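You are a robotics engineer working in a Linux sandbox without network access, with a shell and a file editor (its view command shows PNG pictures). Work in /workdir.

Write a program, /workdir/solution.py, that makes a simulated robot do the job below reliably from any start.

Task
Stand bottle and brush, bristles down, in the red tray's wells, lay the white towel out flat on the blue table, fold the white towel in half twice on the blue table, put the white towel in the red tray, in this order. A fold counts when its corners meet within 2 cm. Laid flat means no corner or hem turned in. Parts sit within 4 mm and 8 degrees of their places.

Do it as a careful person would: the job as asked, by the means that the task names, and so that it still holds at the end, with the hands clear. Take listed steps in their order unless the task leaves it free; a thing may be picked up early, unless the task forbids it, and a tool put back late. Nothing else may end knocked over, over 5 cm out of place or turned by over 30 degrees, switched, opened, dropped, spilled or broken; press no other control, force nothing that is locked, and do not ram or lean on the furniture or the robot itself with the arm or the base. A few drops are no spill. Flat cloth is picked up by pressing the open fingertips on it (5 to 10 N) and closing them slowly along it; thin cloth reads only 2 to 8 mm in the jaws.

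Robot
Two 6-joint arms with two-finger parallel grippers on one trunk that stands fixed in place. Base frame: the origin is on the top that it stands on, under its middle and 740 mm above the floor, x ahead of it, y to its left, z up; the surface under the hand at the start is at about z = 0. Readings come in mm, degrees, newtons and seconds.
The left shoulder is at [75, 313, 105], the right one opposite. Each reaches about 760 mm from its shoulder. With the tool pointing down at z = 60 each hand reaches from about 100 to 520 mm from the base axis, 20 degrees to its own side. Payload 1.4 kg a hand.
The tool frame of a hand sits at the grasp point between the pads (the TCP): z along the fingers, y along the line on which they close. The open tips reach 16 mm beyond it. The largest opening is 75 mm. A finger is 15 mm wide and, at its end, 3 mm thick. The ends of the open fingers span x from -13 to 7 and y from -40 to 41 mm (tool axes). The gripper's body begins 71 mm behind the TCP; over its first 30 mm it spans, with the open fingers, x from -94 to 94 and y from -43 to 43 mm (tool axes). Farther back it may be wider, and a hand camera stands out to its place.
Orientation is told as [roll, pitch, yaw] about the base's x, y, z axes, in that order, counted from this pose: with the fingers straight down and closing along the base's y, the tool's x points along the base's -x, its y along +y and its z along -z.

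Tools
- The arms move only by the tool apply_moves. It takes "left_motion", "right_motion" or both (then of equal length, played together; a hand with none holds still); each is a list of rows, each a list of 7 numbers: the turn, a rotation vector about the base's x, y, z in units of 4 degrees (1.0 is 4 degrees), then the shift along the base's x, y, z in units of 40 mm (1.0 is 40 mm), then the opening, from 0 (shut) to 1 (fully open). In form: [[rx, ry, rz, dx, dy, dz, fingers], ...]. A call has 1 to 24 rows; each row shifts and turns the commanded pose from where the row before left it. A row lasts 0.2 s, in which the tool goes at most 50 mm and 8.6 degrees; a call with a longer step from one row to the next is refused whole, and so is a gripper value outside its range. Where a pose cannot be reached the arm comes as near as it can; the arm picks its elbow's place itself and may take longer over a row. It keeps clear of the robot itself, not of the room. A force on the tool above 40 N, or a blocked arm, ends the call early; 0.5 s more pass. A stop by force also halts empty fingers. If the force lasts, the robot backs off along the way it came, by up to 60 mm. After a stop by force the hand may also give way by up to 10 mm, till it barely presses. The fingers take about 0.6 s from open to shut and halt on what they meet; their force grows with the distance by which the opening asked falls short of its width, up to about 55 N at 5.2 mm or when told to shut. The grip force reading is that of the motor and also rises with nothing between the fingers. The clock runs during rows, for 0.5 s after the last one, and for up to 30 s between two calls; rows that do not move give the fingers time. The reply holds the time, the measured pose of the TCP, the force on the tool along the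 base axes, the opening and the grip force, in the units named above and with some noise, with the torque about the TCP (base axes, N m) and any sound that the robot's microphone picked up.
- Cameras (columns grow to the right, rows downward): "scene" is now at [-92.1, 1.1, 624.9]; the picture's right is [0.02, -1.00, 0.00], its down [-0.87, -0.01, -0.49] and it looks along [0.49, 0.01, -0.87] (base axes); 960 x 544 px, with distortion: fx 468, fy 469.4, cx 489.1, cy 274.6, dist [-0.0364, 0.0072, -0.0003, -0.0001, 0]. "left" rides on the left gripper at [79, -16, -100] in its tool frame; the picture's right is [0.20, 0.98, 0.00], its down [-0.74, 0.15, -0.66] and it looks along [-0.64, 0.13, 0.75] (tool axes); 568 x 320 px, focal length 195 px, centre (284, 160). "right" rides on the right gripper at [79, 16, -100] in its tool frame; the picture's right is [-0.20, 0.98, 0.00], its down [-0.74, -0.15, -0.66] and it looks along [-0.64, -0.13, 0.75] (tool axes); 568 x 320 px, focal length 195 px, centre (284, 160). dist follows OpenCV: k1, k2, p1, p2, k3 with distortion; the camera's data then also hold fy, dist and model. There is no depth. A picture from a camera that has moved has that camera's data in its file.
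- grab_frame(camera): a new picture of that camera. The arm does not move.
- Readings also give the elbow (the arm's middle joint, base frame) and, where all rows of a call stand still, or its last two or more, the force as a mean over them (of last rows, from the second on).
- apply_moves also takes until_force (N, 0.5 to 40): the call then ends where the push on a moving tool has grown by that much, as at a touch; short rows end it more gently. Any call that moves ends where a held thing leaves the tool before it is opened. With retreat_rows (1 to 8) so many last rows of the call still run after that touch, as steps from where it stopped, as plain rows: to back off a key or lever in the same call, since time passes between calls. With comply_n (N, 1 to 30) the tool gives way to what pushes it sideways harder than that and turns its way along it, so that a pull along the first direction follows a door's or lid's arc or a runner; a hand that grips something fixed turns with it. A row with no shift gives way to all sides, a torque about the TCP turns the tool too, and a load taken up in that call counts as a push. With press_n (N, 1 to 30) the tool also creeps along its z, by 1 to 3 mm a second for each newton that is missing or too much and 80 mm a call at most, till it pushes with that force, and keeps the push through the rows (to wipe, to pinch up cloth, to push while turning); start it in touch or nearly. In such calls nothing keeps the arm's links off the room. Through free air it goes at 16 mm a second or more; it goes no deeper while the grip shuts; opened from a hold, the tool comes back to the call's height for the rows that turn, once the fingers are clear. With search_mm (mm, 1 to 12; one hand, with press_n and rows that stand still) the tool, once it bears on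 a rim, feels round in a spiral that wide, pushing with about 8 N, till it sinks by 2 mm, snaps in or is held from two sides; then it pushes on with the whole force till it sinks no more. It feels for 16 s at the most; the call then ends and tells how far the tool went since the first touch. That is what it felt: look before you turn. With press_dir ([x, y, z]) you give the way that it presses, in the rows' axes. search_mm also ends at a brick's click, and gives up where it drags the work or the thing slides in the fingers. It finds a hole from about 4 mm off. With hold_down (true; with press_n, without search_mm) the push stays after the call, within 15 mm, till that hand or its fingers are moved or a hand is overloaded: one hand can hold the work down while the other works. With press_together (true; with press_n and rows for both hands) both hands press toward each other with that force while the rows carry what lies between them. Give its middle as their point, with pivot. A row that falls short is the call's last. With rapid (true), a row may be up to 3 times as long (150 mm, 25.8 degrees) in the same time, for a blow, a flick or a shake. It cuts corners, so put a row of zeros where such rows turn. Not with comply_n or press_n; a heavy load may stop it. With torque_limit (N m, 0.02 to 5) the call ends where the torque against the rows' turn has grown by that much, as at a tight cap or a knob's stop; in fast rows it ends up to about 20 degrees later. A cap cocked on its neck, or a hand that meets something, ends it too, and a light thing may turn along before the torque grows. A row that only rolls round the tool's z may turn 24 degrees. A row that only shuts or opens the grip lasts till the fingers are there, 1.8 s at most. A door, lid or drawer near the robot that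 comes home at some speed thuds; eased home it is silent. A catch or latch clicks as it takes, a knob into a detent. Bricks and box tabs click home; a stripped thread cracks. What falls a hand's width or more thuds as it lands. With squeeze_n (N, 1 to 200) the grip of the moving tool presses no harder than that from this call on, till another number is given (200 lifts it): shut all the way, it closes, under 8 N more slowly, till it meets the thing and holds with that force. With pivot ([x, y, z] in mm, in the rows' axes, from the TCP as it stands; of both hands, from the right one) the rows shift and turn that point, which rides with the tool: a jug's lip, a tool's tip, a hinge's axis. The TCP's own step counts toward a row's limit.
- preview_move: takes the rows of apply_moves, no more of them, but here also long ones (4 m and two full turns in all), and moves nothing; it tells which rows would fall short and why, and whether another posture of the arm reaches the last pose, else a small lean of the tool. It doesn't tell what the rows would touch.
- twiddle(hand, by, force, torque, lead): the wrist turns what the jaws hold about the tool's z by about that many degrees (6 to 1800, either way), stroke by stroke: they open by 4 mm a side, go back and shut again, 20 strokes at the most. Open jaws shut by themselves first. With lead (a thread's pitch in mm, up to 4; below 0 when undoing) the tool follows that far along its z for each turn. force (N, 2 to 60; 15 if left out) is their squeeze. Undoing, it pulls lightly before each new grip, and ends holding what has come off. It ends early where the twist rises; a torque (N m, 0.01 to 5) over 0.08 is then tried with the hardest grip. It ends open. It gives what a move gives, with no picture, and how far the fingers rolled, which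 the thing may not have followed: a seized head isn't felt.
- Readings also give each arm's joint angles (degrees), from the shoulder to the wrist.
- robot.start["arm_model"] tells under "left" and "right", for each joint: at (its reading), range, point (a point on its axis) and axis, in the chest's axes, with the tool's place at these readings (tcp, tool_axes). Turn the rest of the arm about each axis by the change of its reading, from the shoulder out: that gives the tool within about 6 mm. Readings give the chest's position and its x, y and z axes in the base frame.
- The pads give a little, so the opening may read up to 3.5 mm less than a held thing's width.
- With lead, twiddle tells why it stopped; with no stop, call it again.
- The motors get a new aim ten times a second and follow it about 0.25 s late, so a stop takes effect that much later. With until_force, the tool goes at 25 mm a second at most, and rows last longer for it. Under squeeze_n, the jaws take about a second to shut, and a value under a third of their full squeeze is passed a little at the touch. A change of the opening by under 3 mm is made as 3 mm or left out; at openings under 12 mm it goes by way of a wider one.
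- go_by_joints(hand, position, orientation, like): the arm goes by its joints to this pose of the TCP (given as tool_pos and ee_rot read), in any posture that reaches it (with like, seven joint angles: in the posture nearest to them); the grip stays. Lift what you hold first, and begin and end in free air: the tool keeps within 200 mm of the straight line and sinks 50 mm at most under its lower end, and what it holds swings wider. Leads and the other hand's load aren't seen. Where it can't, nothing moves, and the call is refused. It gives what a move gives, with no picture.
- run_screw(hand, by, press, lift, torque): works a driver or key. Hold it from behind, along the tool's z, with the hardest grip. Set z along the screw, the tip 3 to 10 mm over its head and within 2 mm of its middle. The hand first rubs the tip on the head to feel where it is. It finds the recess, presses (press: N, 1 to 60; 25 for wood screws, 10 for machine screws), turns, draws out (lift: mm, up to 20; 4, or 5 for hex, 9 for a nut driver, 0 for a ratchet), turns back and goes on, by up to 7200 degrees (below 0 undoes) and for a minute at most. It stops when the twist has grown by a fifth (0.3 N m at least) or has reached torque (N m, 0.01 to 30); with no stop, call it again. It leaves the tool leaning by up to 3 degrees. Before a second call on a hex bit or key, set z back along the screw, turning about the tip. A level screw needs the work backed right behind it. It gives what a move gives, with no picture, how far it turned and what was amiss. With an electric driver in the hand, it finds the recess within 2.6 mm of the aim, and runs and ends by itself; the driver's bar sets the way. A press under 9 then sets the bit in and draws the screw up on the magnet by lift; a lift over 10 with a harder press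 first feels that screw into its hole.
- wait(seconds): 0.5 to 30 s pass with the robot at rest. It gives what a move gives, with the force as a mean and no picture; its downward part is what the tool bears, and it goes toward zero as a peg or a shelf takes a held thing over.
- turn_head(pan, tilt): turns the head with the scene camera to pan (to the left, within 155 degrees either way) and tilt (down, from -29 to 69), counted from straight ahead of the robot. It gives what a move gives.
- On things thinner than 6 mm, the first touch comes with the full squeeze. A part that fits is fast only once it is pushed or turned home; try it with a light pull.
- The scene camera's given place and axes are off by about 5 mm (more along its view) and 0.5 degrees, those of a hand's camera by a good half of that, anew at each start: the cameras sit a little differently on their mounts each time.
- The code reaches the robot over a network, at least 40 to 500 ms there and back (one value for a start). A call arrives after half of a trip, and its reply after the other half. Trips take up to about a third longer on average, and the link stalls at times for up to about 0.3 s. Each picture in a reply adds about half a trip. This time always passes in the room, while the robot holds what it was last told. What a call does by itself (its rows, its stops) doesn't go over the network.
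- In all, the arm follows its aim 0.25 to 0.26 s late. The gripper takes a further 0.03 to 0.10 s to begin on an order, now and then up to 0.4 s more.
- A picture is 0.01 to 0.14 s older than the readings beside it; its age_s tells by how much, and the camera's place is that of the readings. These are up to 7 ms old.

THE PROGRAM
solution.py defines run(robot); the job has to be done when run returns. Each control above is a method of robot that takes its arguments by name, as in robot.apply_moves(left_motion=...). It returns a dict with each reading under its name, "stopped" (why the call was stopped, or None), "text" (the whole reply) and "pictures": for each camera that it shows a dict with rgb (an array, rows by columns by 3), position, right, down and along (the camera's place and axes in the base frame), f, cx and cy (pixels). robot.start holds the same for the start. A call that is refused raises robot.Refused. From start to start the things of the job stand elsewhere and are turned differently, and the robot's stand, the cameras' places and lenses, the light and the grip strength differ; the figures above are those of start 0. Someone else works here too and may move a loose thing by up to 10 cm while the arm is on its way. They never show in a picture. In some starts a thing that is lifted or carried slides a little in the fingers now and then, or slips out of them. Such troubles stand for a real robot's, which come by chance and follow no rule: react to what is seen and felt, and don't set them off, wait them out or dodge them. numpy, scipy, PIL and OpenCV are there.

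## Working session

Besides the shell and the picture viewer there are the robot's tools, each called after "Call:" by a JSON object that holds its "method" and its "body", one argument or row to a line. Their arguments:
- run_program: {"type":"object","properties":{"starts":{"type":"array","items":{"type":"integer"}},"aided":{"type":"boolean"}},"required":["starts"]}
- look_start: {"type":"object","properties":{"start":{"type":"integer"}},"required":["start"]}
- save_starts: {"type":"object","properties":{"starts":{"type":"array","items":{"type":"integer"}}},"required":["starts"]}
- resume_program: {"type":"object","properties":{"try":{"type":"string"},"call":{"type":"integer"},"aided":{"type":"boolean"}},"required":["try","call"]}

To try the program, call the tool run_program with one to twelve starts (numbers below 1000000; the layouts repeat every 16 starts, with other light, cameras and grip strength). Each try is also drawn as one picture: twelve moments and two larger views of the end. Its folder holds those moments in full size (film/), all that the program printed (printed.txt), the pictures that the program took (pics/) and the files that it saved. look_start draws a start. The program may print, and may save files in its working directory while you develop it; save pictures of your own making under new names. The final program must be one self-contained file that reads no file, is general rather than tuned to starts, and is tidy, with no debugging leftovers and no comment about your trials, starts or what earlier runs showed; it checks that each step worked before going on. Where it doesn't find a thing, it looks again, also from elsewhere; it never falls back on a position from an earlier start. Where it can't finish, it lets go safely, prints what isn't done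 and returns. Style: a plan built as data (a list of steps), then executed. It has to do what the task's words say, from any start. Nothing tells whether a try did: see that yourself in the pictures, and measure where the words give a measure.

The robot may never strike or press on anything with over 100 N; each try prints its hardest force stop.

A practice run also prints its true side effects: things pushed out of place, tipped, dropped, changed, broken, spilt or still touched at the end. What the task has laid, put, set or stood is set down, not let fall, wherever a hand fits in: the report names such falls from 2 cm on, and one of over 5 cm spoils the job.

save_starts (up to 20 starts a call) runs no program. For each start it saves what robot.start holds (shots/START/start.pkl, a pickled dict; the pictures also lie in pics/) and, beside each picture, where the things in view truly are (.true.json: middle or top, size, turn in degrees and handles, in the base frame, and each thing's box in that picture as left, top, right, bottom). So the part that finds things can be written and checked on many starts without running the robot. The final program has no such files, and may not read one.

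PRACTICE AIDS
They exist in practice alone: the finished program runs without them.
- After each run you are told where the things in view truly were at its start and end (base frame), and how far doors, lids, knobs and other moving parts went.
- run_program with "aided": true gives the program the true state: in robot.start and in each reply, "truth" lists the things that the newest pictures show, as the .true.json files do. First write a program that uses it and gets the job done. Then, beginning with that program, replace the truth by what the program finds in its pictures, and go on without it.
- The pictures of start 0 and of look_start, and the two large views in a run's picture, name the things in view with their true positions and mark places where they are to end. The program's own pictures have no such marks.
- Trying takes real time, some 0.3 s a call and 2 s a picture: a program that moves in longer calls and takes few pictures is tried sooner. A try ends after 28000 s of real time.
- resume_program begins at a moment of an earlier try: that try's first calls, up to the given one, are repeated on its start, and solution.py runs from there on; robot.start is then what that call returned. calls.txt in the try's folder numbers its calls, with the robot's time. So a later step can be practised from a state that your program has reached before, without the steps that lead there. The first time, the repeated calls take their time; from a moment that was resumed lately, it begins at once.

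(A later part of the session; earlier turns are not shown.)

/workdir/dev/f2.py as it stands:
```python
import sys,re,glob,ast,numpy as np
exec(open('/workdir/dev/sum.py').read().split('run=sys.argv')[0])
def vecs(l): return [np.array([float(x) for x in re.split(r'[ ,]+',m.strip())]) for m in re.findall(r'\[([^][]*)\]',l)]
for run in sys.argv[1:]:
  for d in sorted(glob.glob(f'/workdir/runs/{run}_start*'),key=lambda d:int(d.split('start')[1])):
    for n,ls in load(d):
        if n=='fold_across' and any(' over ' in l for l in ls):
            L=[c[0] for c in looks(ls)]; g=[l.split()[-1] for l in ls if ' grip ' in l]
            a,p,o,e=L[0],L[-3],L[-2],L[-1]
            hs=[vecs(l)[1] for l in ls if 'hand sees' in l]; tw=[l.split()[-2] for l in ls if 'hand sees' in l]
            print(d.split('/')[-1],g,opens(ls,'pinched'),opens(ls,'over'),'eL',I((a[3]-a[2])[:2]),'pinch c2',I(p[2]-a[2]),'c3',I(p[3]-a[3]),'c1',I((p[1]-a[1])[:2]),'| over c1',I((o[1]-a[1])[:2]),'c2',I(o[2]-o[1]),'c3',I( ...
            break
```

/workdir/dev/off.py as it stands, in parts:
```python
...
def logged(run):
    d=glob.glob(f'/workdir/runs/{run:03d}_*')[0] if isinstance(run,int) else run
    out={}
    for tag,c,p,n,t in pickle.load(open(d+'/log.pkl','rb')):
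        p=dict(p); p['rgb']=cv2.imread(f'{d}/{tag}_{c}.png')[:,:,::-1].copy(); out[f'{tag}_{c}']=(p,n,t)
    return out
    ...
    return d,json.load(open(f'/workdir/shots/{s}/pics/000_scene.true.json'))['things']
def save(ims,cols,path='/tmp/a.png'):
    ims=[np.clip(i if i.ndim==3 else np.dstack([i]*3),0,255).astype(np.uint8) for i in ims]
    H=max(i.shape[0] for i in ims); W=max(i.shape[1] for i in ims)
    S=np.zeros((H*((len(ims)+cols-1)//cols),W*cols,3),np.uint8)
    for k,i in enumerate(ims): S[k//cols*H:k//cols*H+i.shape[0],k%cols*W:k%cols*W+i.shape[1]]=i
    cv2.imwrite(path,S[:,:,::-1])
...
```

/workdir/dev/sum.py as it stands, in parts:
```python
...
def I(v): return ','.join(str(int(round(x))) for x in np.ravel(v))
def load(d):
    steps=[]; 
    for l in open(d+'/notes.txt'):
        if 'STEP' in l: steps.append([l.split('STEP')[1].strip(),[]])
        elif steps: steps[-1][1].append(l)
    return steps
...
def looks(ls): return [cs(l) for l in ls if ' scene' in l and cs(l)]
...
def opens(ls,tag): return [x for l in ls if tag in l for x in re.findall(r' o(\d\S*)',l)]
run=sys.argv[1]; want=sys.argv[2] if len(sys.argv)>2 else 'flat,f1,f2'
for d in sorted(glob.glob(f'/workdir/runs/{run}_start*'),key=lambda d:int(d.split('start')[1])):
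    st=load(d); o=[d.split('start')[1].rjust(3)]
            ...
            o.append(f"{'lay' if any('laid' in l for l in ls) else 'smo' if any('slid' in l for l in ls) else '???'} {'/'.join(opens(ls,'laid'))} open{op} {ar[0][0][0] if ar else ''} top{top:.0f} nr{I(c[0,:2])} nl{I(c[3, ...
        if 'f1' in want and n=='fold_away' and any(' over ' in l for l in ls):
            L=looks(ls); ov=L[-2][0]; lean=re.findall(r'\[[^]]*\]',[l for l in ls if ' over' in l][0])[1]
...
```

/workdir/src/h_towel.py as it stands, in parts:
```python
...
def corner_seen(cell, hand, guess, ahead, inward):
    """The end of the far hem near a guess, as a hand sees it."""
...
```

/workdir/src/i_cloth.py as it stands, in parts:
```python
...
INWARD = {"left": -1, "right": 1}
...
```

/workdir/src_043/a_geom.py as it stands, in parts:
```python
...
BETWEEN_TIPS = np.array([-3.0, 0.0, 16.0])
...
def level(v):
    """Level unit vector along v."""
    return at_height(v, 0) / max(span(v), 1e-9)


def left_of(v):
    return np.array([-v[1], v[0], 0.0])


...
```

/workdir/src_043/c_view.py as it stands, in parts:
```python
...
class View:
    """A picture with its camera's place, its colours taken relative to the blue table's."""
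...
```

```bash
cd /workdir && for r in 043 044 047; do python3 dev/sum.py $r f2 | sed 's/D L([^|]*|//g; s/b-\?[0-9.]* //g; s/bNone //g' | cut -c1-170; done
```

```text
 64  g90 F2 o4.2 c0(-7,1) c2(-8,-3) c3(-6,-8) S10| ST o7.7 c0(-6,-1) c2(2,-4) c3(-1,-4) S9 c1 337,70,7| 
 65  g90 F2 o4.0 c0(4,0) c2(-1,-15) c3(9,-2) S16| ST o8.8 c0(6,1) c2(4,0) c3(18,16) S24 c1 319,65,13| check failed: lay the towel out flat
 66  g90 F2 o4.1 c0(-4,5) c2(-6,2) c3(-18,-7) S19| ST o8.8 c0(-6,5) c2(5,22) c3(-18,4) S29 c1 328,53,8| 
 67  g90 F2 o4.3 c0(-10,-3) c2(-3,-9) c3(-7,-14) S16| ST o9.0 c0(-8,-7) c2(10,-3) c3(1,-7) S18 c1 331,86,7| 
 69  g90 F2 o5.9 c0(-3,6) c2(4,7) c3(-7,-3) S15| ST o8.4 c0(-3,2) c2(11,11) c3(-5,2) S18 c1 322,10,7| check failed: lay the towel out flat
 71  g90 F2 o3.9 c0(-6,4) c2(-8,11) c3(-23,-3) S23| F2 o c0(-6,4) c2(-8,11) c3(-23,-3) S23| F2 o c0(-6,4) c2(-8,11) c3(-23,-3) S23| check failed: fold the towel in half a
 72  g90 F2 o4.2 c0(2,-2) c2(-2,12) c3(-2,-8) S20| ST o7.8 c0(3,1) c2(3,16) c3(5,1) S16 c1 334,-19,7| check failed: lay the towel out flat
 73  g90 F2 o3.9 c0(-6,-4) c2(2,-1) c3(-7,-14) S16| ST o6.9 c0(-6,-4) c2(8,8) c3(-4,-7) S19 c1 344,65,7| 
 75  g90 F2 o4.2 c0(0,5) c2(6,-1) c3(0,8) S11| ST o8.7 c0(3,6) c2(10,1) c3(6,9) S11 c1 337,22,12| check failed: lay the towel out flat
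 76  g90 F2 o6.2 c0(-7,-3) c2(-9,-2) c3(-14,-12) S18| ST o8.5 c0(-3,-5) c2(2,-3) c3(-3,-9) S9 c1 340,83,7| 
 78  g90 F2 o4.2 c0(1,0) c2(-6,7) c3(-6,-9) S16| ST o8.8 c0(1,-2) c2(1,9) c3(2,-4) S13 c1 332,130,7| check failed: lay the towel out flat
 79  g90 F2 o3.9 c0(-9,0) c2(-20,0) c3(-20,-3) S20| ST o8.6 c0(-11,-7) c2(-16,-2) c3(-24,-10) S26 c1 354,189,7| 
 80  g80 F2 o6.7 c0(0,-4) c2(-14,-1) c3(-9,-23) S25| t175 ST o6.4 c0(-4,-7) c2(-11,-3) c3(-6,-24) S25 c1 341,79,7| 
 81  g80 F2 o7.0 c0(0,-3) c2(-9,-4) c3(-10,-12) S16| t135 ST o9.0 c0(0,-3) c2(4,-1) c3(1,-7) S7 c1 334,79,7| check failed: lay the towel out flat
 82  g80 F2 o4.4 c0(13,0) c2(3,5) c3(7,-5) S13| t175 ST o8.4 c0(8,-6) c2(3,14) c3(0,0) S21 c1 336,68,7| stand the bottle in its well: the bottle was stopped on its way; c
 84  g80 F2 o5.9 c0(5,-7) c2(2,3) c3(6,-1) S10| t175 ST o8.2 c0(3,-9) c2(7,11) c3(10,12) S22 c1 326,75,7| check failed: lay the towel out flat; check failed: lay the towe
 85  g80 F2 o4.2 c0(12,-1) c2(4,3) c3(6,-7) S12| t135 ST o8.4 c0(12,-2) c2(10,6) c3(9,-4) S12 c1 310,13,7| 
 86 stand the bottle in its well: the bottle was stopped on its way; check failed: stand the bottle in its well; stand the bottle in its well: the bottle is not to be see
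 87  g80 F2 o6.0 c0(0,-7) c2(-9,7) c3(-1,-2) S17| t175 ST o8.4 c0(-2,-11) c2(-2,1) c3(3,-5) S12 c1 318,-33,7| 
 88  g80 F2 o4.0 c0(-2,-5) c2(-3,14) c3(1,6) S19| t175 ST o8.7 c0(-4,-13) c2(-4,6) c3(0,4) S19 c1 331,-26,7| 
 90  g80 F2 o4.2 c0(0,-2) c2(-12,-17) c3(-8,-20) S22| t135 ST o8.4 c0(-3,-2) c2(-5,-12) c3(-3,-17) S17 c1 333,69,7| check failed: lay the towel out flat; check failed: la
 91  g80 F2 o4.1 c0(9,-6) c2(-9,6) c3(5,-6) S22| t175 ST o8.4 c0(6,-9) c2(5,10) c3(9,-2) S19 c1 316,20,7| 
 94 check failed: lay the towel out flat; fold the towel in half: a hand was stopped while it carried the towel; check failed: fold the towel in half; fold the towel in h
 95  g80 F2 o3.4 c0(-2,-4) c2(-31,-5) c3(-24,0) S31| t175 ST o6.6 c0(-3,-12) c2(-23,-6) c3(-21,-1) S24 c1 348,176,7| 
 96  g1 F2 o4.2 c0(6,-3) c2(-10,-19) c3(-6,-30) S31| stand the bottle in its well: the bottle was stopped on its way; check failed: stand the bottle in its well; check fa
 99  g0 F2 o4.0 c0(0,-5) c2(-16,-5) c3(-19,-18) S26| ST o c0(0,-5) c2(-16,-5) c3(-19,-18) S26 c1 338,-420,3| t135 ST o8.0 c0(-1,-4) c2(-2,-2) c3(-11,-14) S18 c1 328,79,7|
101  g0 F2 o4.1 c0(-3,-1) c2(-3,-3) c3(-19,-16) S25| t135 ST o8.9 c0(-4,-1) c2(8,-2) c3(-11,-12) S21 c1 330,27,7| 
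103  g0 F2 o4.1 c0(4,-4) c2(4,-4) c3(9,-16) S18| t135 ST o8.8 c0(1,-7) c2(12,-4) c3(15,-11) S19 c1 328,-13,7| 
104  g1 F2 o4.3 c0(1,0) c2(-4,6) c3(-8,-7) S14| t135 ST o9.0 c0(0,-1) c2(3,9) c3(0,-2) S11 c1 323,-17,7| check failed: lay the towel out flat
106  g0 F2 o4.2 c0(-6,-2) c2(-25,-9) c3(-32,-34) S47| t135 ST o7.8 c0(-3,2) c2(-13,-8) c3(-9,-23) S26 c1 339,80,7| 
107  g1 F2 o6.2 c0(0,1) c2(-12,-19) c3(-4,-29) S30| check failed: lay the towel out flat; check failed: fold the towel in half again; lay the towel out flat: the towel's 
109  g1 F2 o6.2 c0(-6,-2) c2(-27,-10) c3(-15,-17) S29| check failed: lay the towel out flat; check failed: fold the towel in half again; lay the towel out flat: the towel
110  g0 F2 o4.2 c0(2,-7) c2(-3,-8) c3(-5,-21) S22| t120 ST o7.8 c0(0,-9) c2(3,-14) c3(2,-20) S20 c1 317,135,7| check failed: lay the towel out flat; check failed: lay the
111 stand the brush in its well: the brush does not go into its well; check failed: stand the brush in its well; stand the brush in its well: the brush is not to be seen;
120  g0 F2 o4.7 c0(4,-5) c2(-2,0) c3(-1,-12) S12| t120 ST o8.6 c0(4,-6) c2(4,-3) c3(9,-11) S14 c1 334,-8,7| 
127  g1 F2 o4.5 c0(-9,-4) c2(-4,-15) c3(0,-15) S16| t135 ST o8.0 c0(-11,-7) c2(3,-14) c3(1,-11) S16 c1 333,184,7| check failed: lay the towel out flat
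```

```bash
cd /workdir && for r in 043 044 047; do python3 dev/sum.py $r f1 | cut -c1-130; done; which gcc cc g++ clang; python3 -c "import mujoco" ; python3 -c "import numba"; nproc
```

```text
 64 F1 o2.4/2.4 over L-15,-14,17 R-8,-3,10 => L(-1,-18,16) R(-7,1,10) bot L-1,0 R0,0 lean 10,-9| 
 65 F1 o1.8/2.4 over L11,8,-14 R17,1,-20 => L(4,8,-3) R(4,0,-11) bot L7,0 R14,1 lean 11,-12| 
 66 F1 o2.4/2.4 over L-23,-6,19 R-11,2,17 => L(-11,-6,9) R(-4,5,11) bot L-1,0 R0,0 lean 8,-8| 
 67 F1 o2.3/2.3 over L-17,-9,18 R-12,-5,15 => L(-3,-14,13) R(-7,0,15) bot L0,0 R1,-1 lean 10,-10| 
 69 F1 o2.3/2.1 over L-23,-2,18 R-11,4,11 => L(-9,-5,15) R(-5,7,12) bot L0,-1 R0,0 lean 14,-14| 
 71 F1 o1.6/1.2 over L-26,-1,21 R-15,5,17 => L(-13,-3,12) R(-10,5,18) bot L0,-1 R0,0 lean 23,-24| 
 72 F1 o2.3/2.3 over L-20,0,21 R-12,-5,16 => L(0,-4,12) R(0,-5,14) bot L0,0 R0,3 lean 21,-22| 
 73 F1 o2.3/2.3 over L-20,-5,23 R-13,-6,16 => L(-7,-6,10) R(-4,-3,9) bot L-1,-1 R0,0 lean 12,-9| 
 75 F1 o2.3/2.3 over L14,3,-13 R10,3,-17 => L(-8,10,-6) R(1,4,-10) bot L23,-7 R9,-1 lean 26,-21| 
 76 F1 o2.2/2.2 over L-16,-2,9 R-7,-1,6 => L(-3,-11,14) R(-7,-2,8) bot L-1,5 R0,0 lean 14,-12| 
 78 F1 o2.2/2.0 over L-16,-8,18 R2,3,10 => L(-2,-10,14) R(2,3,8) bot L0,0 R0,0 lean 10,-8| 
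 79 F1 o2.3/2.3 over L-15,-12,18 R-15,-2,17 => L(-4,-16,11) R(-10,1,14) bot L0,0 R-1,1 lean 6,-4| 
 80 F1 o2.5/2.2 over L-12,-7,19 R-10,-5,15 => L(3,-9,13) R(-2,-3,16) bot L0,-1 R1,0 lean 11,-9| 
 81 F1 o2.8/2.5 over L-14,-11,28 R-9,-5,15 => L(1,-12,13) R(-1,-2,17) bot L1,0 R1,0 lean 9,-9| 
 82 F1 o2.4/2.4 over L-16,-2,25 R-5,-4,15 => L(1,-3,12) R(10,0,13) bot L0,0 R0,-3 lean 12,-11| 
 84 F1 o2.3/2.3 over L-13,-10,19 R-7,-7,17 => L(3,-13,13) R(3,-7,16) bot L0,0 R2,0 lean 14,-13| 
 85 F1 o2.4/2.4 over L-17,-5,26 R4,-5,13 => L(4,-13,15) R(11,-3,8) bot L0,0 R3,0 lean 21,-19| 
 86 
 87 F1 o2.4/2.4 over L-15,0,21 R-1,-7,7 => L(6,-8,14) R(0,-7,8) bot L1,0 R1,1 lean 25,-21| 
 88 F1 o1.4/2.3 over L-14,-9,23 R-9,-4,18 => L(3,-16,13) R(-3,-4,13) bot L0,0 R-1,0 lean 27,-19| 
 90 F1 o2.3/2.3 over L-9,-11,17 R-10,-2,19 => L(5,-14,16) R(0,-1,13) bot L0,-1 R-2,0 lean 14,-11| 
 91 F1 o2.5/2.5 over L-11,-6,21 R-5,-8,14 => L(11,-12,14) R(7,-7,12) bot L7,-3 R2,1 lean 26,-20| 
 94 
 95 F1 o2.0/2.6 over L-11,-13,24 R-8,-5,14 => L(3,-17,11) R(-1,-3,17) bot L-1,0 R1,0 lean 8,-4| 
 96 F1 o2.3/2.3 over L-11,-6,20 R-8,-4,16 => L(5,-9,15) R(4,-2,17) bot L1,-1 R0,-1 lean 13,-11| 
 99 F1 o2.2/2.2 over L-15,-10,16 R-9,-7,17 => L(-4,-13,15) R(1,-5,14) bot L-1,0 R1,-1 lean 18,-14| 
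101 F1 o1.9/2.2 over L-22,-6,18 R-12,-4,16 => L(-14,-7,10) R(-3,-2,11) bot L0,0 R-1,1 lean 17,-18| 
103 F1 o2.2/2.3 over L-17,-3,25 R-10,-5,19 => L(5,-10,14) R(3,-5,14) bot L0,0 R-1,1 lean 30,-25| 
104 F1 o1.3/2.3 over L-17,-4,31 R-9,-1,6 => L(-2,-5,11) R(0,0,10) bot L1,0 R1,-1 lean 24,-23| 
106 F1 o2.2/2.2 over L-14,-8,25 R-10,-3,21 => L(0,-9,13) R(-3,-1,13) bot L-1,0 R0,0 lean 11,-10| 
107 F1 o2.5/0.9 over L-13,-6,18 R-2,5,6 => L(5,-10,12) R(-1,1,6) bot L0,0 R0,1 lean 22,-21| 
109 F1 o2.2/2.2 over L-6,-13,17 R-11,3,5 => L(12,-16,12) R(-4,-1,6) bot L-6,0 R-1,0 lean 19,-12| 
110 F1 o2.3/2.5 over L-17,-11,19 R-5,-7,16 => L(2,-10,12) R(1,-7,11) bot L0,-1 R1,-1 lean 11,-10| 
111 
120 F1 o2.2/2.2 over L-18,0,23 R-12,-6,15 => L(3,-9,16) R(3,-4,13) bot L0,0 R4,1 lean 25,-21| 
127 F1 o2.2/2.2 over L-12,-14,20 R-14,-6,15 => L(1,-17,10) R(-10,-3,13) bot L-1,0 R-1,0 lean 7,-4| 
2which: no gcc in (/usr/local/sbin:/usr/local/bin:/usr/sbin:/usr/bin:/sbin:/bin)
which: no cc in (/usr/local/sbin:/usr/local/bin:/usr/sbin:/usr/bin:/sbin:/bin)
which: no g++ in (/usr/local/sbin:/usr/local/bin:/usr/sbin:/usr/bin:/sbin:/bin)
which: no clang in (/usr/local/sbin:/usr/local/bin:/usr/sbin:/usr/bin:/sbin:/bin)
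Traceback (most recent call last):
  File "<string>", line 1, in <module>
    import numba
ModuleNotFoundError: No module named 'numba'
```

```bash
cd /workdir && cat dev/f2hand.py; cat > dev/f1hand.py <<'E'
import sys,re,glob,ast,numpy as np,cv2
exec(open('/workdir/dev/sum.py').read().split('run=sys.argv')[0])
hand=sys.argv[1]; T=[]
for run in sys.argv[2:]:
  for d in sorted(glob.glob(f'/workdir/runs/{run}_start*')):
    for n,ls in load(d):
        if n=='fold_away' and any(' over ' in l for l in ls):
            L=looks(ls); c=L[-1][0]; ov=L[-2][0]
            a,b=((3,2) if hand=='left' else (0,1))
            e=c[a]-c[b]; o=ov[a]-ov[b]
            if o[2]<0: e=-e;o=-o
            tag=[l.split()[2] for l in ls if ' look ' in l and l.split()[3]==hand][-1]
            im=cv2.imread(f'{d}/{tag}_{hand}.png')[90:230,200:370]
            im=cv2.resize(im,None,fx=1.6,fy=1.6,interpolation=cv2.INTER_CUBIC)
            cv2.putText(im,f"{d.split('start')[1]} o{I(o)} e{I(e[:2])}",(2,14),0,.5,(0,0,255),1)
            T.append((e[0],im)); break
T=[t[1] for t in sorted(T,key=lambda t:t[0])]
T=T[:8]+T[len(T)//2-2:len(T)//2+2]+T[-8:]
cv2.imwrite('/tmp/a.png',np.vstack([np.hstack(T[i:i+5]) for i in range(0,20,5)]))
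E
python3 dev/f1hand.py left 043 044 047
```

```text
exec(open('dev/off.py').read())
exec(open('/workdir/dev/f2.py').read().split('for run in')[0])
ims=[]
step=sys.argv[2]; cam,idx=sys.argv[3].split(':'); idx=int(idx)
for run in sys.argv[4:]:
  for d in sorted(glob.glob(f'/workdir/runs/{run}_start*'),key=lambda d:int(d.split('start')[1])):
    LG=logged(d); st=[l for n,l in load(d) if n==step]
    if not st: continue
    tags=[l.split()[2]+'_'+cam for l in st[0] if ' look ' in l and ' '+cam in l]
    p,n,t=LG[tags[idx]]; im=p['rgb'][0:200,170:400].astype(np.float32)
    im=np.ascontiguousarray(np.clip((im/np.percentile(im,95))**1.5*240,0,255))
    cv2.putText(im,d.split('/')[-1].replace('start',''),(3,194),0,.5,(255,255,0),1); ims.append(im)
save(ims,int(sys.argv[1]))
```

View /tmp/a.png

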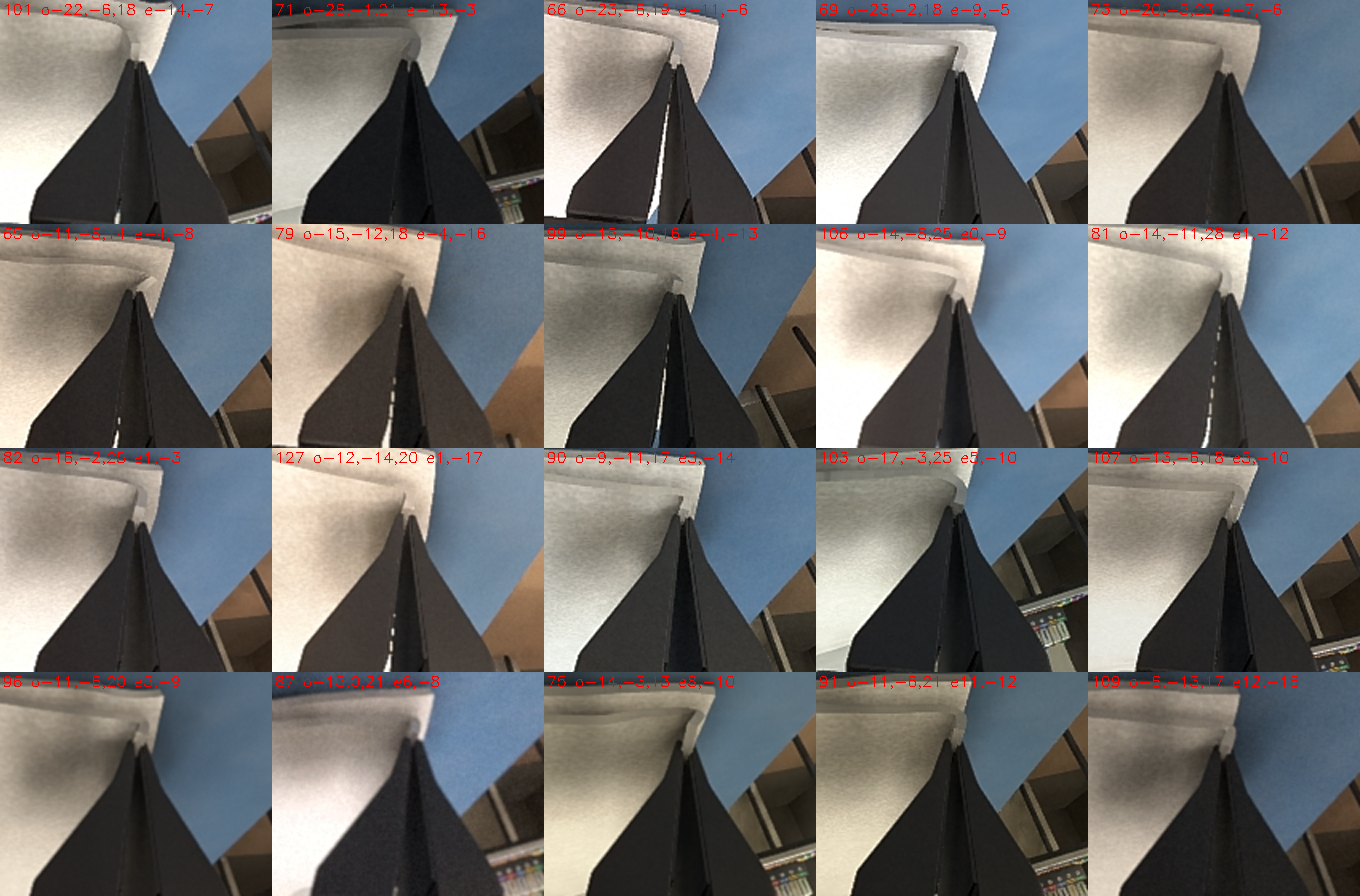

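```bash
cd /workdir && cat > dev/f1reg.py <<'E'
import sys,re,glob,ast,numpy as np
exec(open('/workdir/dev/f2.py').read().split('for run in')[0])
R={'left':[],'right':[]}
for run in sys.argv[1:]:
  for d in sorted(glob.glob(f'/workdir/runs/{run}_start*'),key=lambda d:int(d.split('start')[1])):
    for n,ls in load(d):
        if n=='fold_away' and any(' over ' in l for l in ls):
            L=looks(ls); c=L[-1][0]; ov=L[-2][0]; c0=L[0][0]
            tips=vecs([l for l in ls if ' tips ' in l][0]); ol=vecs([l for l in ls if ' over' in l][0])
            for k,hand in enumerate(R):
                a,b=((3,2) if hand=='left' else (0,1))
                if ov[a][2]<ov[b][2]: a,b=b,a
                cl=[vecs(l) for l in ls if f' corner {hand}' in l]
                if not cl: continue
                seen=cl[-1][0]+cl[-1][1]
                e=c[a]-c[b]; o=ov[a]-ov[b]; rot=ol[1+3*k]
                tw=[float(l.split()[-2]) for l in ls if f'hand sees {hand}' in l][-1]
                held=vecs([l for l in ls if f' held {hand}' in l][0])[0]
                R[hand].append([int(d.split('start')[1]),*e[:2],*o,*(tips[k]-seen)[:2],tips[k][2],*rot[:2],*(ov[a]-tips[k]),*(ov[b]-seen)[:2],tw,*held,len(cl),any('chase' in l for l in ls)])
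            break
np.set_printoptions(precision=1)
names='start ex ey ox oy oz dx dy tipz roll pitch hx hy hz bx by tw heldx heldy heldz n chase'.split()
for h,r in R.items():
    r=np.array(r); D=dict(zip(names,r.T)); D['lean']=np.hypot(D['roll'],D['pitch'])
    print(h,len(r),{k:f'{v.mean():.1f}±{v.std():.1f}' for k,v in D.items() if k!='start'})
    for y,xs in [('ex',['dx']),('ex',['dx','lean']),('ex',['dx','lean','tipz']),('ex',['dx','lean','tw']),('ex',['dx','lean','heldx']),('ex',['ox']),('ex',['ox','oz']),('ox',['dx','lean']),('ox',['dx','lean','tw']),('ey',['dy']),('ey',['dy','lean']),('ey',['dy','lean','tw']),('ey',['dy','lean','heldy']),('ey',['oy']),('ey',['oy','lean'])]:
        A=np.c_[np.array([D[x] for x in xs]).T,np.ones(len(r))]; w=np.linalg.lstsq(A,D[y],rcond=None)[0]
        print(' ',y,dict(zip(xs+['1'],np.round(w,2).tolist())),'res',round(float(np.std(D[y]-A@w)),1))
E
python3 dev/f1reg.py 043 044 047
```

```text
left 33 {'ex': '0.1±6.1', 'ey': '-10.4±4.2', 'ox': '-15.5±4.2', 'oy': '-6.8±4.2', 'oz': '20.1±4.3', 'dx': '-12.0±2.7', 'dy': '-27.7±2.3', 'tipz': '29.0±4.6', 'roll': '16.0±6.8', 'pitch': '-13.8±6.1', 'hx': '-0.2±4.0', 'hy': '16.0±7.5', 'hz': '-5.3±4.2', 'bx': '3.3±4.4', 'by': '-4.9±7.8', 'tw': '0.5±3.2', 'heldx': '16.3±1.8', 'heldy': '-14.4±1.9', 'heldz': '15.6±3.9', 'n': '3.0±0.0', 'chase': '0.4±0.5', 'lean': '21.2±9.0'}
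  ex {'dx': 1.61, '1': 19.45} res 4.3
  ex {'dx': 1.58, 'lean': 0.14, '1': 16.02} res 4.1
  ex {'dx': 1.66, 'lean': 0.29, 'tipz': -0.34, '1': 23.85} res 4.0
  ex {'dx': 1.52, 'lean': 0.12, 'tw': -0.23, '1': 15.97} res 4.1
  ex {'dx': 1.58, 'lean': 0.14, 'heldx': -0.02, '1': 16.38} res 4.1
  ex {'ox': 1.13, '1': 17.55} res 3.8
  ex {'ox': 1.17, 'oz': 0.28, '1': 12.58} res 3.6
  ox {'dx': 1.08, 'lean': -0.1, '1': -0.31} res 3.0
  ox {'dx': 1.03, 'lean': -0.12, 'tw': -0.19, '1': -0.35} res 2.9
  ey {'dy': 0.5, '1': 3.53} res 4.0
  ey {'dy': 0.59, 'lean': 0.16, '1': 2.59} res 3.7
  ey {'dy': 0.49, 'lean': 0.18, 'tw': 0.22, '1': -0.7} res 3.7
  ey {'dy': 0.61, 'lean': 0.08, 'heldy': -0.72, '1': -5.64} res 3.6
  ey {'oy': 0.78, '1': -5.04} res 2.5
  ey {'oy': 0.99, 'lean': -0.15, '1': -0.37} res 2.3
right 33 {'ex': '-1.3±5.0', 'ey': '-1.8±3.4', 'ox': '-8.8±4.6', 'oy': '-3.0±3.6', 'oz': '14.3±4.2', 'dx': '-10.5±2.2', 'dy': '11.1±2.1', 'tipz': '19.1±1.3', 'roll': '0.1±0.3', 'pitch': '-0.1±0.2', 'hx': '1.2±4.3', 'hy': '-13.2±6.6', 'hz': '-1.8±4.5', 'bx': '-0.5±2.6', 'by': '0.9±6.6', 'tw': '-0.6±3.1', 'heldx': '17.5±2.3', 'heldy': '19.1±2.2', 'heldz': '13.3±4.1', 'n': '3.0±0.0', 'chase': '0.4±0.5', 'lean': '0.4±0.2'}
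  ex {'dx': 1.39, '1': 13.28} res 4.0
  ex {'dx': 1.39, 'lean': 0.09, '1': 13.23} res 4.0
  ex {'dx': 1.24, 'lean': -0.75, 'tipz': -0.9, '1': 29.28} res 3.9
  ex {'dx': 1.4, 'lean': 0.34, 'tw': 0.14, '1': 13.35} res 4.0
  ex {'dx': 1.38, 'lean': 0.1, 'heldx': 0.01, '1': 13.02} res 4.0
  ex {'ox': 0.71, '1': 5.03} res 3.8
  ex {'ox': 0.91, 'oz': 0.48, '1': -0.04} res 3.4
  ox {'dx': 0.88, 'lean': -1.83, '1': 1.09} res 4.2
  ox {'dx': 0.91, 'lean': -1.26, 'tw': 0.31, '1': 1.37} res 4.1
  ey {'dy': 0.07, '1': -2.5} res 3.4
  ey {'dy': 0.06, 'lean': -2.6, '1': -1.41} res 3.4
  ey {'dy': 0.02, 'lean': -2.18, 'tw': 0.22, '1': -1.0} res 3.3
  ey {'dy': 0.26, 'lean': -2.21, 'heldy': -0.49, '1': 5.61} res 3.2
  ey {'oy': 0.8, '1': 0.64} res 1.8
  ey {'oy': 0.79, 'lean': -1.37, '1': 1.15} res 1.8
```

```bash
cd /workdir && cat dev/off.py; sed -n '/^def fold_across/,/^def scoop/p' src_043/i_cloth.py | tail -22; grep -h -A14 "pulled" runs/044_start85/notes.txt runs/047_start109/notes.txt | grep -E "corner|chase|tips" | cut -c1-120
```

```text
import sys,pickle,json,glob,os
NOTE=print
for f in sorted(os.path.basename(x)[:-3] for x in glob.glob('/workdir/src/[a-y]_*.py')):
    if os.path.exists(f'/workdir/src/{f}.py'): exec(open(f'/workdir/src/{f}.py').read())
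np.set_printoptions(suppress=True, precision=1, linewidth=200)
def logged(run):
    d=glob.glob(f'/workdir/runs/{run:03d}_*')[0] if isinstance(run,int) else run
    out={}
    for tag,c,p,n,t in pickle.load(open(d+'/log.pkl','rb')):
        p=dict(p); p['rgb']=cv2.imread(f'{d}/{tag}_{c}.png')[:,:,::-1].copy(); out[f'{tag}_{c}']=(p,n,t)
    return out
def shot(s):
    d=pickle.load(open(f'/workdir/shots/{s}/start.pkl','rb'))
    return d,json.load(open(f'/workdir/shots/{s}/pics/000_scene.true.json'))['things']
def save(ims,cols,path='/tmp/a.png'):
    ims=[np.clip(i if i.ndim==3 else np.dstack([i]*3),0,255).astype(np.uint8) for i in ims]
    H=max(i.shape[0] for i in ims); W=max(i.shape[1] for i in ims)
    S=np.zeros((H*((len(ims)+cols-1)//cols),W*cols,3),np.uint8)
    for k,i in enumerate(ims): S[k//cols*H:k//cols*H+i.shape[0],k%cols*W:k%cols*W+i.shape[1]]=i
    cv2.imwrite(path,S[:,:,::-1])
def overlay(view,items,box=None,k=2):
    im=cv2.resize(view.rgb,None,fx=k,fy=k,interpolation=cv2.INTER_CUBIC).copy()
    for shape,p,R in items:
        for q in (view.project(shape.edges(view,p,R)[0])+.5)*k-.5:
            if abs(q).max()<1e4: im[int(np.clip(round(q[1]),0,im.shape[0]-1)),int(np.clip(round(q[0]),0,im.shape[1]-1))]=(255,255,0)
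    return im if box is None else im[box[1]*k:box[3]*k,box[0]*k:box[2]*k]
def tru(t,n):
    x=[q for q in t if n in q['name']]
    return x[-1] if x else None
def hand(n,h='left'):
    return np.array(n[h+'_tool_pos'],float),Rotation.from_euler('xyz',n[h+'_ee_rot'],degrees=True).as_matrix()@FINGERS_DOWN
                          hover=34, trust=(0, 20), error=error)
    start = rig.fingertips("right")
    NOTE('held', start - source); cell.look('scene'); NOTE('grip', grip)

    def arc(*stations):
        return {"right": [pose(at_height(start + share * (target - 3 * ahead - 5 * across - start), z),
                               twist + share * (last_twist - 7 - twist), tilt) for share, z, tilt in stations]}

    carry(rig, arc((0.08, 64, -8), (0.28, 134, 0), (0.5, 166, 15), (0.7, 146, 30), (0.86, 102, 40), (0.94, 58, 40)), 16)
    SHOW('short', ['right']); cell.look('scene')
    shift = target - middles["right"]
    with suppress(Trouble):
        seen = seen_by_hand(cell, "right", towel.moved(shift), marks["right"] + shift + 15 * ahead, beyond=across)[0]
        target = target + np.clip((seen - marks["right"] - shift) @ across, -20, 20) * across
    carry(rig, arc((1.0, 26, 40)), 10)
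    rig.settle({"right": arc((1.0, 26, 40))["right"][0][0]}, 2.0)
    SHOW('over', ['right']); NOTE('tips', rig.fingertips('right'), target); cell.look('right'); cell.look('scene')
    rig.fingers(["right"], 22, rows=2)
    rig.shift(["right"], 25 * across + 15 * UP, 10 * across + 55 * UP, pace=12)


def scoop_crease(cell, towel, crease):
 246.0 corner left [488.2 -72.9   0. ] [-3.  4.  0.]
 246.0 corner right [ 463.8 -477.9    0. ] [ -5.5 -16.    0. ]
 252.5 corner left [485.2 -68.9   0. ] [1.5 3.  0. ]
 252.5 corner right [ 458.3 -493.9    0. ] [ 0.5 -1.   0. ]
 258.6 corner left [486.7 -65.9   0. ] [0.  2.5 0. ]
 258.6 corner right [ 458.8 -494.9    0. ] [ 4. -7.  0.]
 299.8 corner left [489.2 -30.    0. ] [  7. -12.   0.]
 299.8 corner right [ 470.2 -417.9    0. ] [ -6.5 -12.5   0. ]
 307.2 corner left [496.2 -42.    0. ] [-3.  9.  0.]
 307.2 corner right [ 463.7 -430.4    0. ] [ 1.  -0.5  0. ]
 315.5 corner left [493.2 -33.    0. ] [-4.   4.5  0. ]
 315.5 corner right [ 464.7 -430.9    0. ] [5. 0. 0.]
```

```bash
cd /workdir && cat > dev/f1reg2.py <<'E'
exec(open('dev/off.py').read())
exec(open('/workdir/dev/f2.py').read().split('for run in')[0])
NOTE=lambda *a:None
class C: pass
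R={'left':[],'right':[]}; ims=[]
for run in sys.argv[1:]:
  for d in sorted(glob.glob(f'/workdir/runs/{run}_start*'),key=lambda d:int(d.split('start')[1])):
    for n,ls in load(d):
        if n=='fold_away' and any(' over ' in l for l in ls):
            LG=logged(d); L=looks(ls); c=L[-1][0]; ov=L[-2][0]
            for k,h in enumerate(R):
                a,b=((3,2) if h=='left' else (0,1))
                if ov[a][2]<ov[b][2]: a,b=b,a
                tag=[l.split()[2] for l in ls if ' look ' in l and l.split()[3]==h][-1]
                p,now,t=LG[tag+'_'+h]; v=View(p); pos,rot=hand(now,h); tips=pos+rot@BETWEEN_TIPS
                cl=[vecs(l) for l in ls if f' corner {h}' in l]; seen=cl[-1][0]+cl[-1][1]
                cell=C(); cell.look=lambda _:v; cell.rig=C(); cell.rig.rotation=lambda _:rot
                ahead=level(ov[b]-ov[a]*0-np.r_[200,ov[b][1],0]); inward=INWARD[h]*left_of(ahead)
                s2=corner_seen(cell,h,seen,ahead,inward)
                e=c[a]-c[b]; o=ov[a]-ov[b]
                R[h].append([int(d.split('start')[1]),*e[:2],*o,*(tips-s2)[:2],*(tips-seen)[:2],tips[2],np.degrees(np.arccos(-rot[2,2])),any('chase' in l for l in ls)])
                if h=='right':
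                    im=cv2.resize(p['rgb'][90:230,200:370],None,fx=1.6,fy=1.6,interpolation=cv2.INTER_CUBIC)
                    cv2.putText(im,f"{d.split('start')[1]} o{I(o)} e{I(e[:2])} d{I((tips-s2)[:1])}",(2,14),0,.5,(255,0,0),1); ims.append((e[0],im))
            break
names='start ex ey ox oy oz dx dy dx0 dy0 tipz lean chase'.split()
np.set_printoptions(precision=1)
for h,r in R.items():
    r=np.array(r); D=dict(zip(names,r.T))
    print(h,len(r),{k:f'{v.mean():.1f}±{v.std():.1f}' for k,v in D.items() if k!='start'})
    for y,xs in [('ex',['dx']),('ex',['dx','lean']),('ex',['dx','dx0']),('ex',['dx','chase']),('ey',['dy']),('ey',['dy','lean'])]:
        A=np.c_[np.array([D[x] for x in xs]).T,np.ones(len(r))]; w=np.linalg.lstsq(A,D[y],rcond=None)[0]
        print(' ',y,dict(zip(xs+['1'],np.round(w,2).tolist())),'res',round(float(np.std(D[y]-A@w)),1))
T=[t[1] for t in sorted(ims,key=lambda t:t[0])]; save(T[:6]+T[len(T)//2-1:len(T)//2+2]+T[-6:],5)
E
python3 dev/f1reg2.py 043 044 047
```

```text
left 33 {'ex': '0.1±6.1', 'ey': '-10.4±4.2', 'ox': '-15.5±4.2', 'oy': '-6.8±4.2', 'oz': '20.1±4.3', 'dx': '-12.2±2.9', 'dy': '-27.1±2.7', 'dx0': '-12.0±2.7', 'dy0': '-27.7±2.3', 'tipz': '29.0±4.6', 'lean': '21.0±8.8', 'chase': '0.4±0.5'}
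  ex {'dx': 1.61, '1': 19.74} res 3.9
  ex {'dx': 1.57, 'lean': 0.07, '1': 17.81} res 3.8
  ex {'dx': 1.61, 'dx0': -0.0, '1': 19.73} res 3.9
  ex {'dx': 1.54, 'chase': 2.22, '1': 17.95} res 3.7
  ey {'dy': 0.37, '1': -0.25} res 4.0
  ey {'dy': 0.63, 'lean': 0.21, '1': 2.19} res 3.6
right 33 {'ex': '-1.3±5.0', 'ey': '-1.8±3.4', 'ox': '-8.8±4.6', 'oy': '-3.0±3.6', 'oz': '14.3±4.2', 'dx': '-10.3±2.8', 'dy': '10.7±3.2', 'dx0': '-10.5±2.2', 'dy0': '11.1±2.1', 'tipz': '19.1±1.3', 'lean': '0.4±0.2', 'chase': '0.4±0.5'}
  ex {'dx': 1.14, '1': 10.52} res 3.9
  ex {'dx': 1.13, 'lean': 1.19, '1': 10.0} res 3.9
  ex {'dx': 0.71, 'dx0': 0.71, '1': 13.5} res 3.8
  ex {'dx': 0.91, 'chase': 3.06, '1': 6.83} res 3.7
  ey {'dy': 0.27, '1': -4.63} res 3.3
  ey {'dy': 0.25, 'lean': -2.33, '1': -3.57} res 3.3
```

View /tmp/a.png

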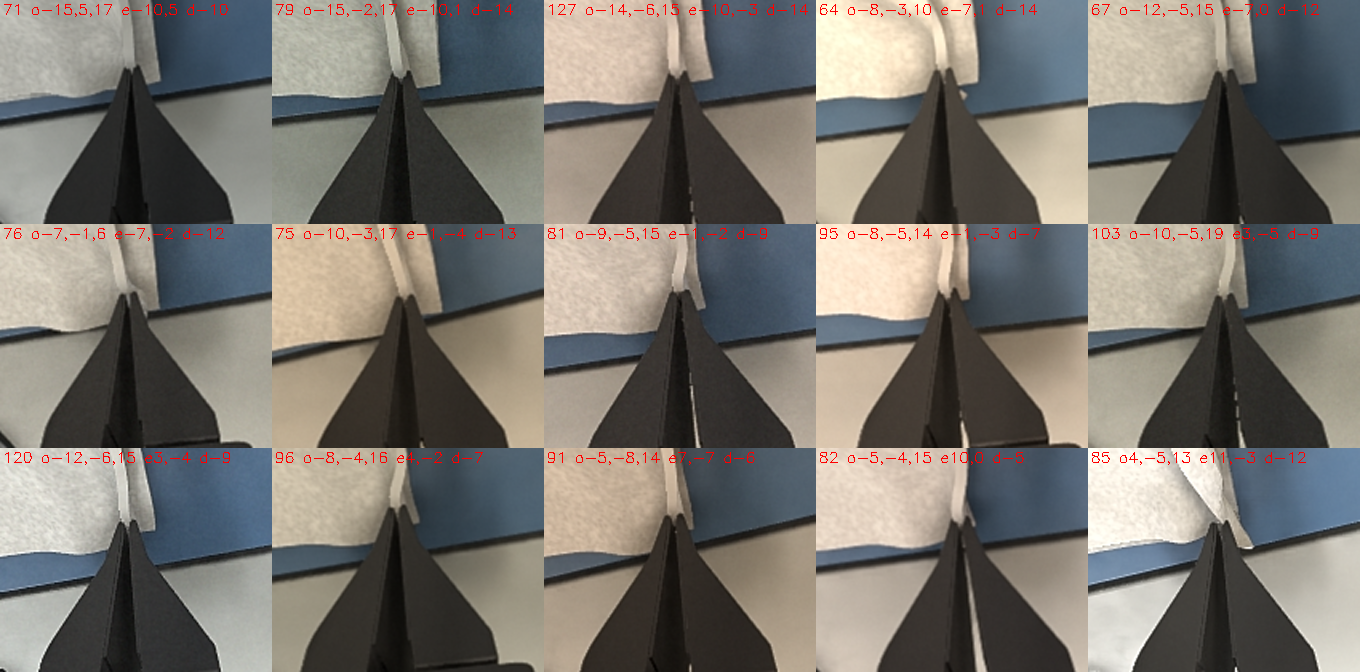

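```bash
cd /workdir && grep -E "seat brush|sunk|look.*left|quarter" runs/047_start111/notes.txt | sed -n '14,44p' | cut -c1-120; cat src/d_shapes.py | sed -n '1,200p' | grep -n -A14 "^TRAY\|^PARTS\|^Part" | head -50; echo; for r in 043 044 047; do for d in runs/${r}_*; do echo -n "$(grep -c 'seat bottle' $d/notes.txt)/$(grep -c 'seat brush' $d/notes.txt) "; done; echo; done
```

```text
  76.7 look 012 left  [310.0, 430.0, 82.0] yaw -90.0 tilt 3
  76.7 seat brush 1 False 27.7 [0.6 1.  0.1] [1.1 0.4 0. ] 0.2
  86.0 sunk [ 0.  -6.9 -7. ]
  86.0 look 013 left  [312.0, 432.0, 76.0] yaw -90.0 tilt 3
  86.0 seat brush 2 True 21.6 [-2.9  0.6  4. ] [0.8 0.9 0. ] 0.9
  94.9 sunk [ 0.  -1.9]
  94.9 look 014 left  [309.0, 432.0, 76.0] yaw -90.0 tilt 3
  94.9 seat brush 3 True 21.8 [0.7 0.3 4. ] [0.7 0.9 0. ] 0.6
 106.0 sunk [ 0.  -3.4 -3.5]
 106.0 look 015 left  [310.0, 433.0, 76.0] yaw -90.0 tilt 3
 106.0 seat brush 4 True 21.7 [-0.6 -1.   4. ] [0.5 1.  0. ] 0.8
 117.0 sunk [ 0.  -2.8 -2.9]
 117.0 look 016 left  [309.0, 433.0, 76.0] yaw -90.0 tilt 3
 117.0 seat brush 5 True 22.0 [ 0.6 -0.9  4. ] [0.3 0.7 0. ] 0.6
 128.2 sunk [ 0.  -2.8 -2.9]
 128.2 look 017 left  [310.0, 432.0, 76.0] yaw -90.0 tilt 4
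 128.2 seat brush 6 True 21.8 [-0.5 -0.1  4. ] [0.4 0.6 0. ] 0.8
 139.4 sunk [ 0.  -2.6 -2.6]
 139.4 look 018 left  [310.0, 432.0, 76.0] yaw -90.0 tilt 4
 139.4 seat brush 7 True 21.9 [-0.2  0.1  4. ] [0.1 0.6 0. ] 0.8
 150.6 sunk [ 0.  -2.9 -3.2]
 150.6 look 019 left  [310.0, 432.0, 76.0] yaw -90.0 tilt 4
 150.6 seat brush 8 True 21.7 [-0.5  0.   4. ] [-0.2  0.8  0. ] 0.8
 161.8 sunk [ 0. -3. -3.]
 161.8 look 020 left  [311.0, 433.0, 76.0] yaw -90.0 tilt 4
 161.8 seat brush 9 True 21.7 [-0.8 -0.5  4. ] [-0.1  0.4  0. ] 1.4
 173.1 sunk [ 0.  -3.6 -3.8]
 173.1 look 021 left  [310.0, 432.0, 76.0] yaw -90.0 tilt 4
 173.1 seat brush 10 True 21.9 [-0.  -0.2  4. ] [-0.6  0.8  0. ] 1.2
 184.2 sunk [ 0.  -2.4 -2.4]
 184.2 look 022 left  [310.0, 432.0, 76.0] yaw -91.0 tilt 4
78:TRAY = Ridges(np.vstack([ring(11.6, 35, corner)[np.arange(6 * i, 6 * i + 7) % 24]
79-                         for i, corner in enumerate(rectangle(86.6, 151.6, 0))]),
80-              np.array([[-95, 98.6, 32.6], [95, 98.6, 32.6]]),
81-              ring(21.9, 29.6, ROUND_WELL), rectangle(19.1, 15.1, 23.8, SQUARE_WELL))
82-
83-
84-def fit_shape(view, shape, position, rotation, pivot, slack, widths=(8, 6, 4, 3, 2, 1.5, 1.5)):
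85-    """Move a shape onto its edges in a picture.
86-
87-    slack is how far it is expected to be turned about the pivot (degrees) and shifted (mm), per base axis.
88-    Returns its position, its rotation and the share of its edges that the picture confirms.
89-    """
90-    offsets = np.arange(-2 * widths[0] - 3, 2 * widths[0] + 3.1, 0.5)
91-    change, confirmed = np.zeros(6), 0.0
92-    for width in widths:

2/1 2/5 2/2 2/2 2/2 1/3 2/2 1/2 2/2 1/2 2/3 2/1 
2/1 2/2 2/4 2/2 2/1 0/0 2/5 2/5 12/2 2/3 2/2 2/2 
2/2 2/2 2/2 1/4 2/3 2/2 2/5 2/12 2/2 1/2 2/3 2/2 
```

```bash
cd /workdir && for s in 044_start82 044_start86 044_start90 047_start96; do echo == $s; awk '/quarter/{f=1} f' runs/$s/notes.txt | head -9 | cut -c1-210; done; grep -n -B1 -A12 "^PARTS\|^Part = " src/d_shapes.py src/e_find.py | cut -c1-170 | head -40
```

```text
== 044_start82
  31.1 quarter [2.66]
  33.6 CUT L [452.4, 124.3, 108.3] [-1.7, -19.8, -26.2] F[-3.5, 2.5, -0.9] o20.8 g28.4 stopped in row 4 (left hand): the held thing left the tool; 
  33.6 trouble L [452.4, 124.3, 108.3] [-1.7, -19.8, -26.2] F[-3.5, 2.5, -0.9] o20.8 g28.4 R [27.6, -757.0, 189.8] [-0.2, -25.1, -93.7] F[0.1, -1.6, 1.4] o75.2 g0.1 stopped in row 4 (left hand): the held thing 
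  35.5 CUT L [465.1, 116.8, 107.3] [-1.9, -24.1, -26.2] F[-1.1, 0.6, -0.6] o20.4 g27.6 stopped in row 3 (left hand): the force on the tool changed 
  46.5 look 006 scene  [467.0, 110.0, 62.0] yaw 121.0 tilt 0
  46.5 in well bottle [-0. -0. -0.] 0.08
  46.5 STEP <lambda>
  46.5 look 007 scene  [467.0, 110.0, 62.0] yaw 121.0 tilt 0
  54.0 look 008 left  [467.0, 110.0, 62.0] yaw 121.0 tilt 0
== 044_start86
  24.9 quarter [1.35]
  30.1 CUT L [222.3, 334.0, 111.6] [3.7, -19.7, -44.5] F[0.2, -0.7, 0.8] o0.0 g0.1 stopped in row 14 (left hand): the held thing left the tool;
  30.1 trouble L [222.3, 334.0, 111.6] [3.7, -19.7, -44.5] F[0.2, -0.7, 0.8] o0.0 g0.1 R [28.9, -755.2, 191.7] [-0.2, -25.1, -93.8] F[0.3, 1.4, -0.6] o74.9 g0.0 stopped in row 14 (left hand): the held thing lef
  41.8 look 004 scene  [276.0, 217.0, 23.0] yaw -179.0 tilt 90
  41.8 in well bottle [ 1.6 -0.3  0.3] 0.09
  41.8 STEP <lambda>
  41.8 look 005 scene  [276.0, 217.0, 23.0] yaw -179.0 tilt 90
  41.8 look 006 scene  [276.0, 217.0, 23.0] yaw -179.0 tilt 90
  41.8 look 007 scene  [276.0, 217.0, 23.0] yaw -179.0 tilt 90
== 044_start90
  22.5 quarter [1.96]
  26.7 look 005 left  [223.0, 336.0, 110.0] yaw 45.0 tilt 2
  26.7 seat bottle 0 False 48.6 [ -5.   -4.9 -15. ] [0.5 3.3 0. ] 0.0
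  30.4 look 006 left  [216.0, 330.0, 93.0] yaw 45.0 tilt 1
  30.4 seat bottle 1 False 31.9 [2.4 1.4 1.7] [1.  2.1 0. ] 0.0
  38.5 sunk [ 0.  -4.1 -4.2]
  38.5 look 007 left  [222.0, 333.0, 91.0] yaw 45.0 tilt 2
  38.5 seat bottle 2 True 30.6 [-4.6 -0.8  4. ] [0.7 3.1 0. ] 0.0
  46.5 sunk [0.  0.1]
== 047_start96
  23.8 quarter [1.2]
  27.1 CUT L [444.3, 392.4, 107.9] [2.0, -19.9, 16.7] F[-1.1, 0.8, -0.5] o0.0 g0.1 stopped in row 5 (left hand): the held thing left the tool; 
  27.1 trouble L [444.3, 392.4, 107.9] [2.0, -19.9, 16.7] F[-1.1, 0.8, -0.5] o0.0 g0.1 R [29.3, -757.0, 193.1] [-0.2, -25.0, -93.8] F[-1.0, -1.6, 0.7] o74.9 g0.1 stopped in row 5 (left hand): the held thing lef
  37.6 look 004 scene  [468.0, 399.0, 62.0] yaw -174.0 tilt 0
  37.6 in well bottle [0.7 0.2 0.2] 0.08
  37.6 STEP <lambda>
  37.6 look 005 scene  [468.0, 399.0, 62.0] yaw -174.0 tilt 0
  44.3 look 006 left  [468.0, 399.0, 62.0] yaw -174.0 tilt 0
  47.9 look 007 left  [468.0, 399.0, 62.0] yaw -174.0 tilt 0
src/e_find.py-2-
src/e_find.py:3:Part = namedtuple("Part", "name shape colour colour_heights yaws grip_height grip_width height well rim")
src/e_find.py:4:PARTS = {"bottle": Part("bottle", BOTTLE, "green", (12, 35, 55, 75), (0,), 66, 37, 124, ROUND_WELL, 29.6),
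src/e_find.py-5-         "brush": Part("brush", BRUSH, "wood", (26, 42, 58), (0, 45, 90, 135), 90, 19.6, 106, SQUARE_WELL, 23.8)}
src/e_find.py-6-
src/e_find.py-7-
src/e_find.py-8-def blobs(mask, smallest):
src/e_find.py-9-    """The connected patches of a mask, the largest first."""
src/e_find.py-10-    _, labels, stats, _ = cv2.connectedComponentsWithStats(mask.astype(np.uint8))
src/e_find.py-11-    return [labels == i + 1 for i in np.argsort(-stats[1:, 4]) if stats[i + 1, 4] >= smallest]
src/e_find.py-12-
src/e_find.py-13-
src/e_find.py-14-def camera_offset(view, position, rotation, opening):
src/e_find.py-15-    """How far a hand's camera is from its given place (tool axes), judged by where it sees the fingers."""
src/e_find.py-16-    fingers = Solid(*([(FINGER + [0, opening / 2, 0]) * [1, side, 1]] for side in (1, -1)))
```

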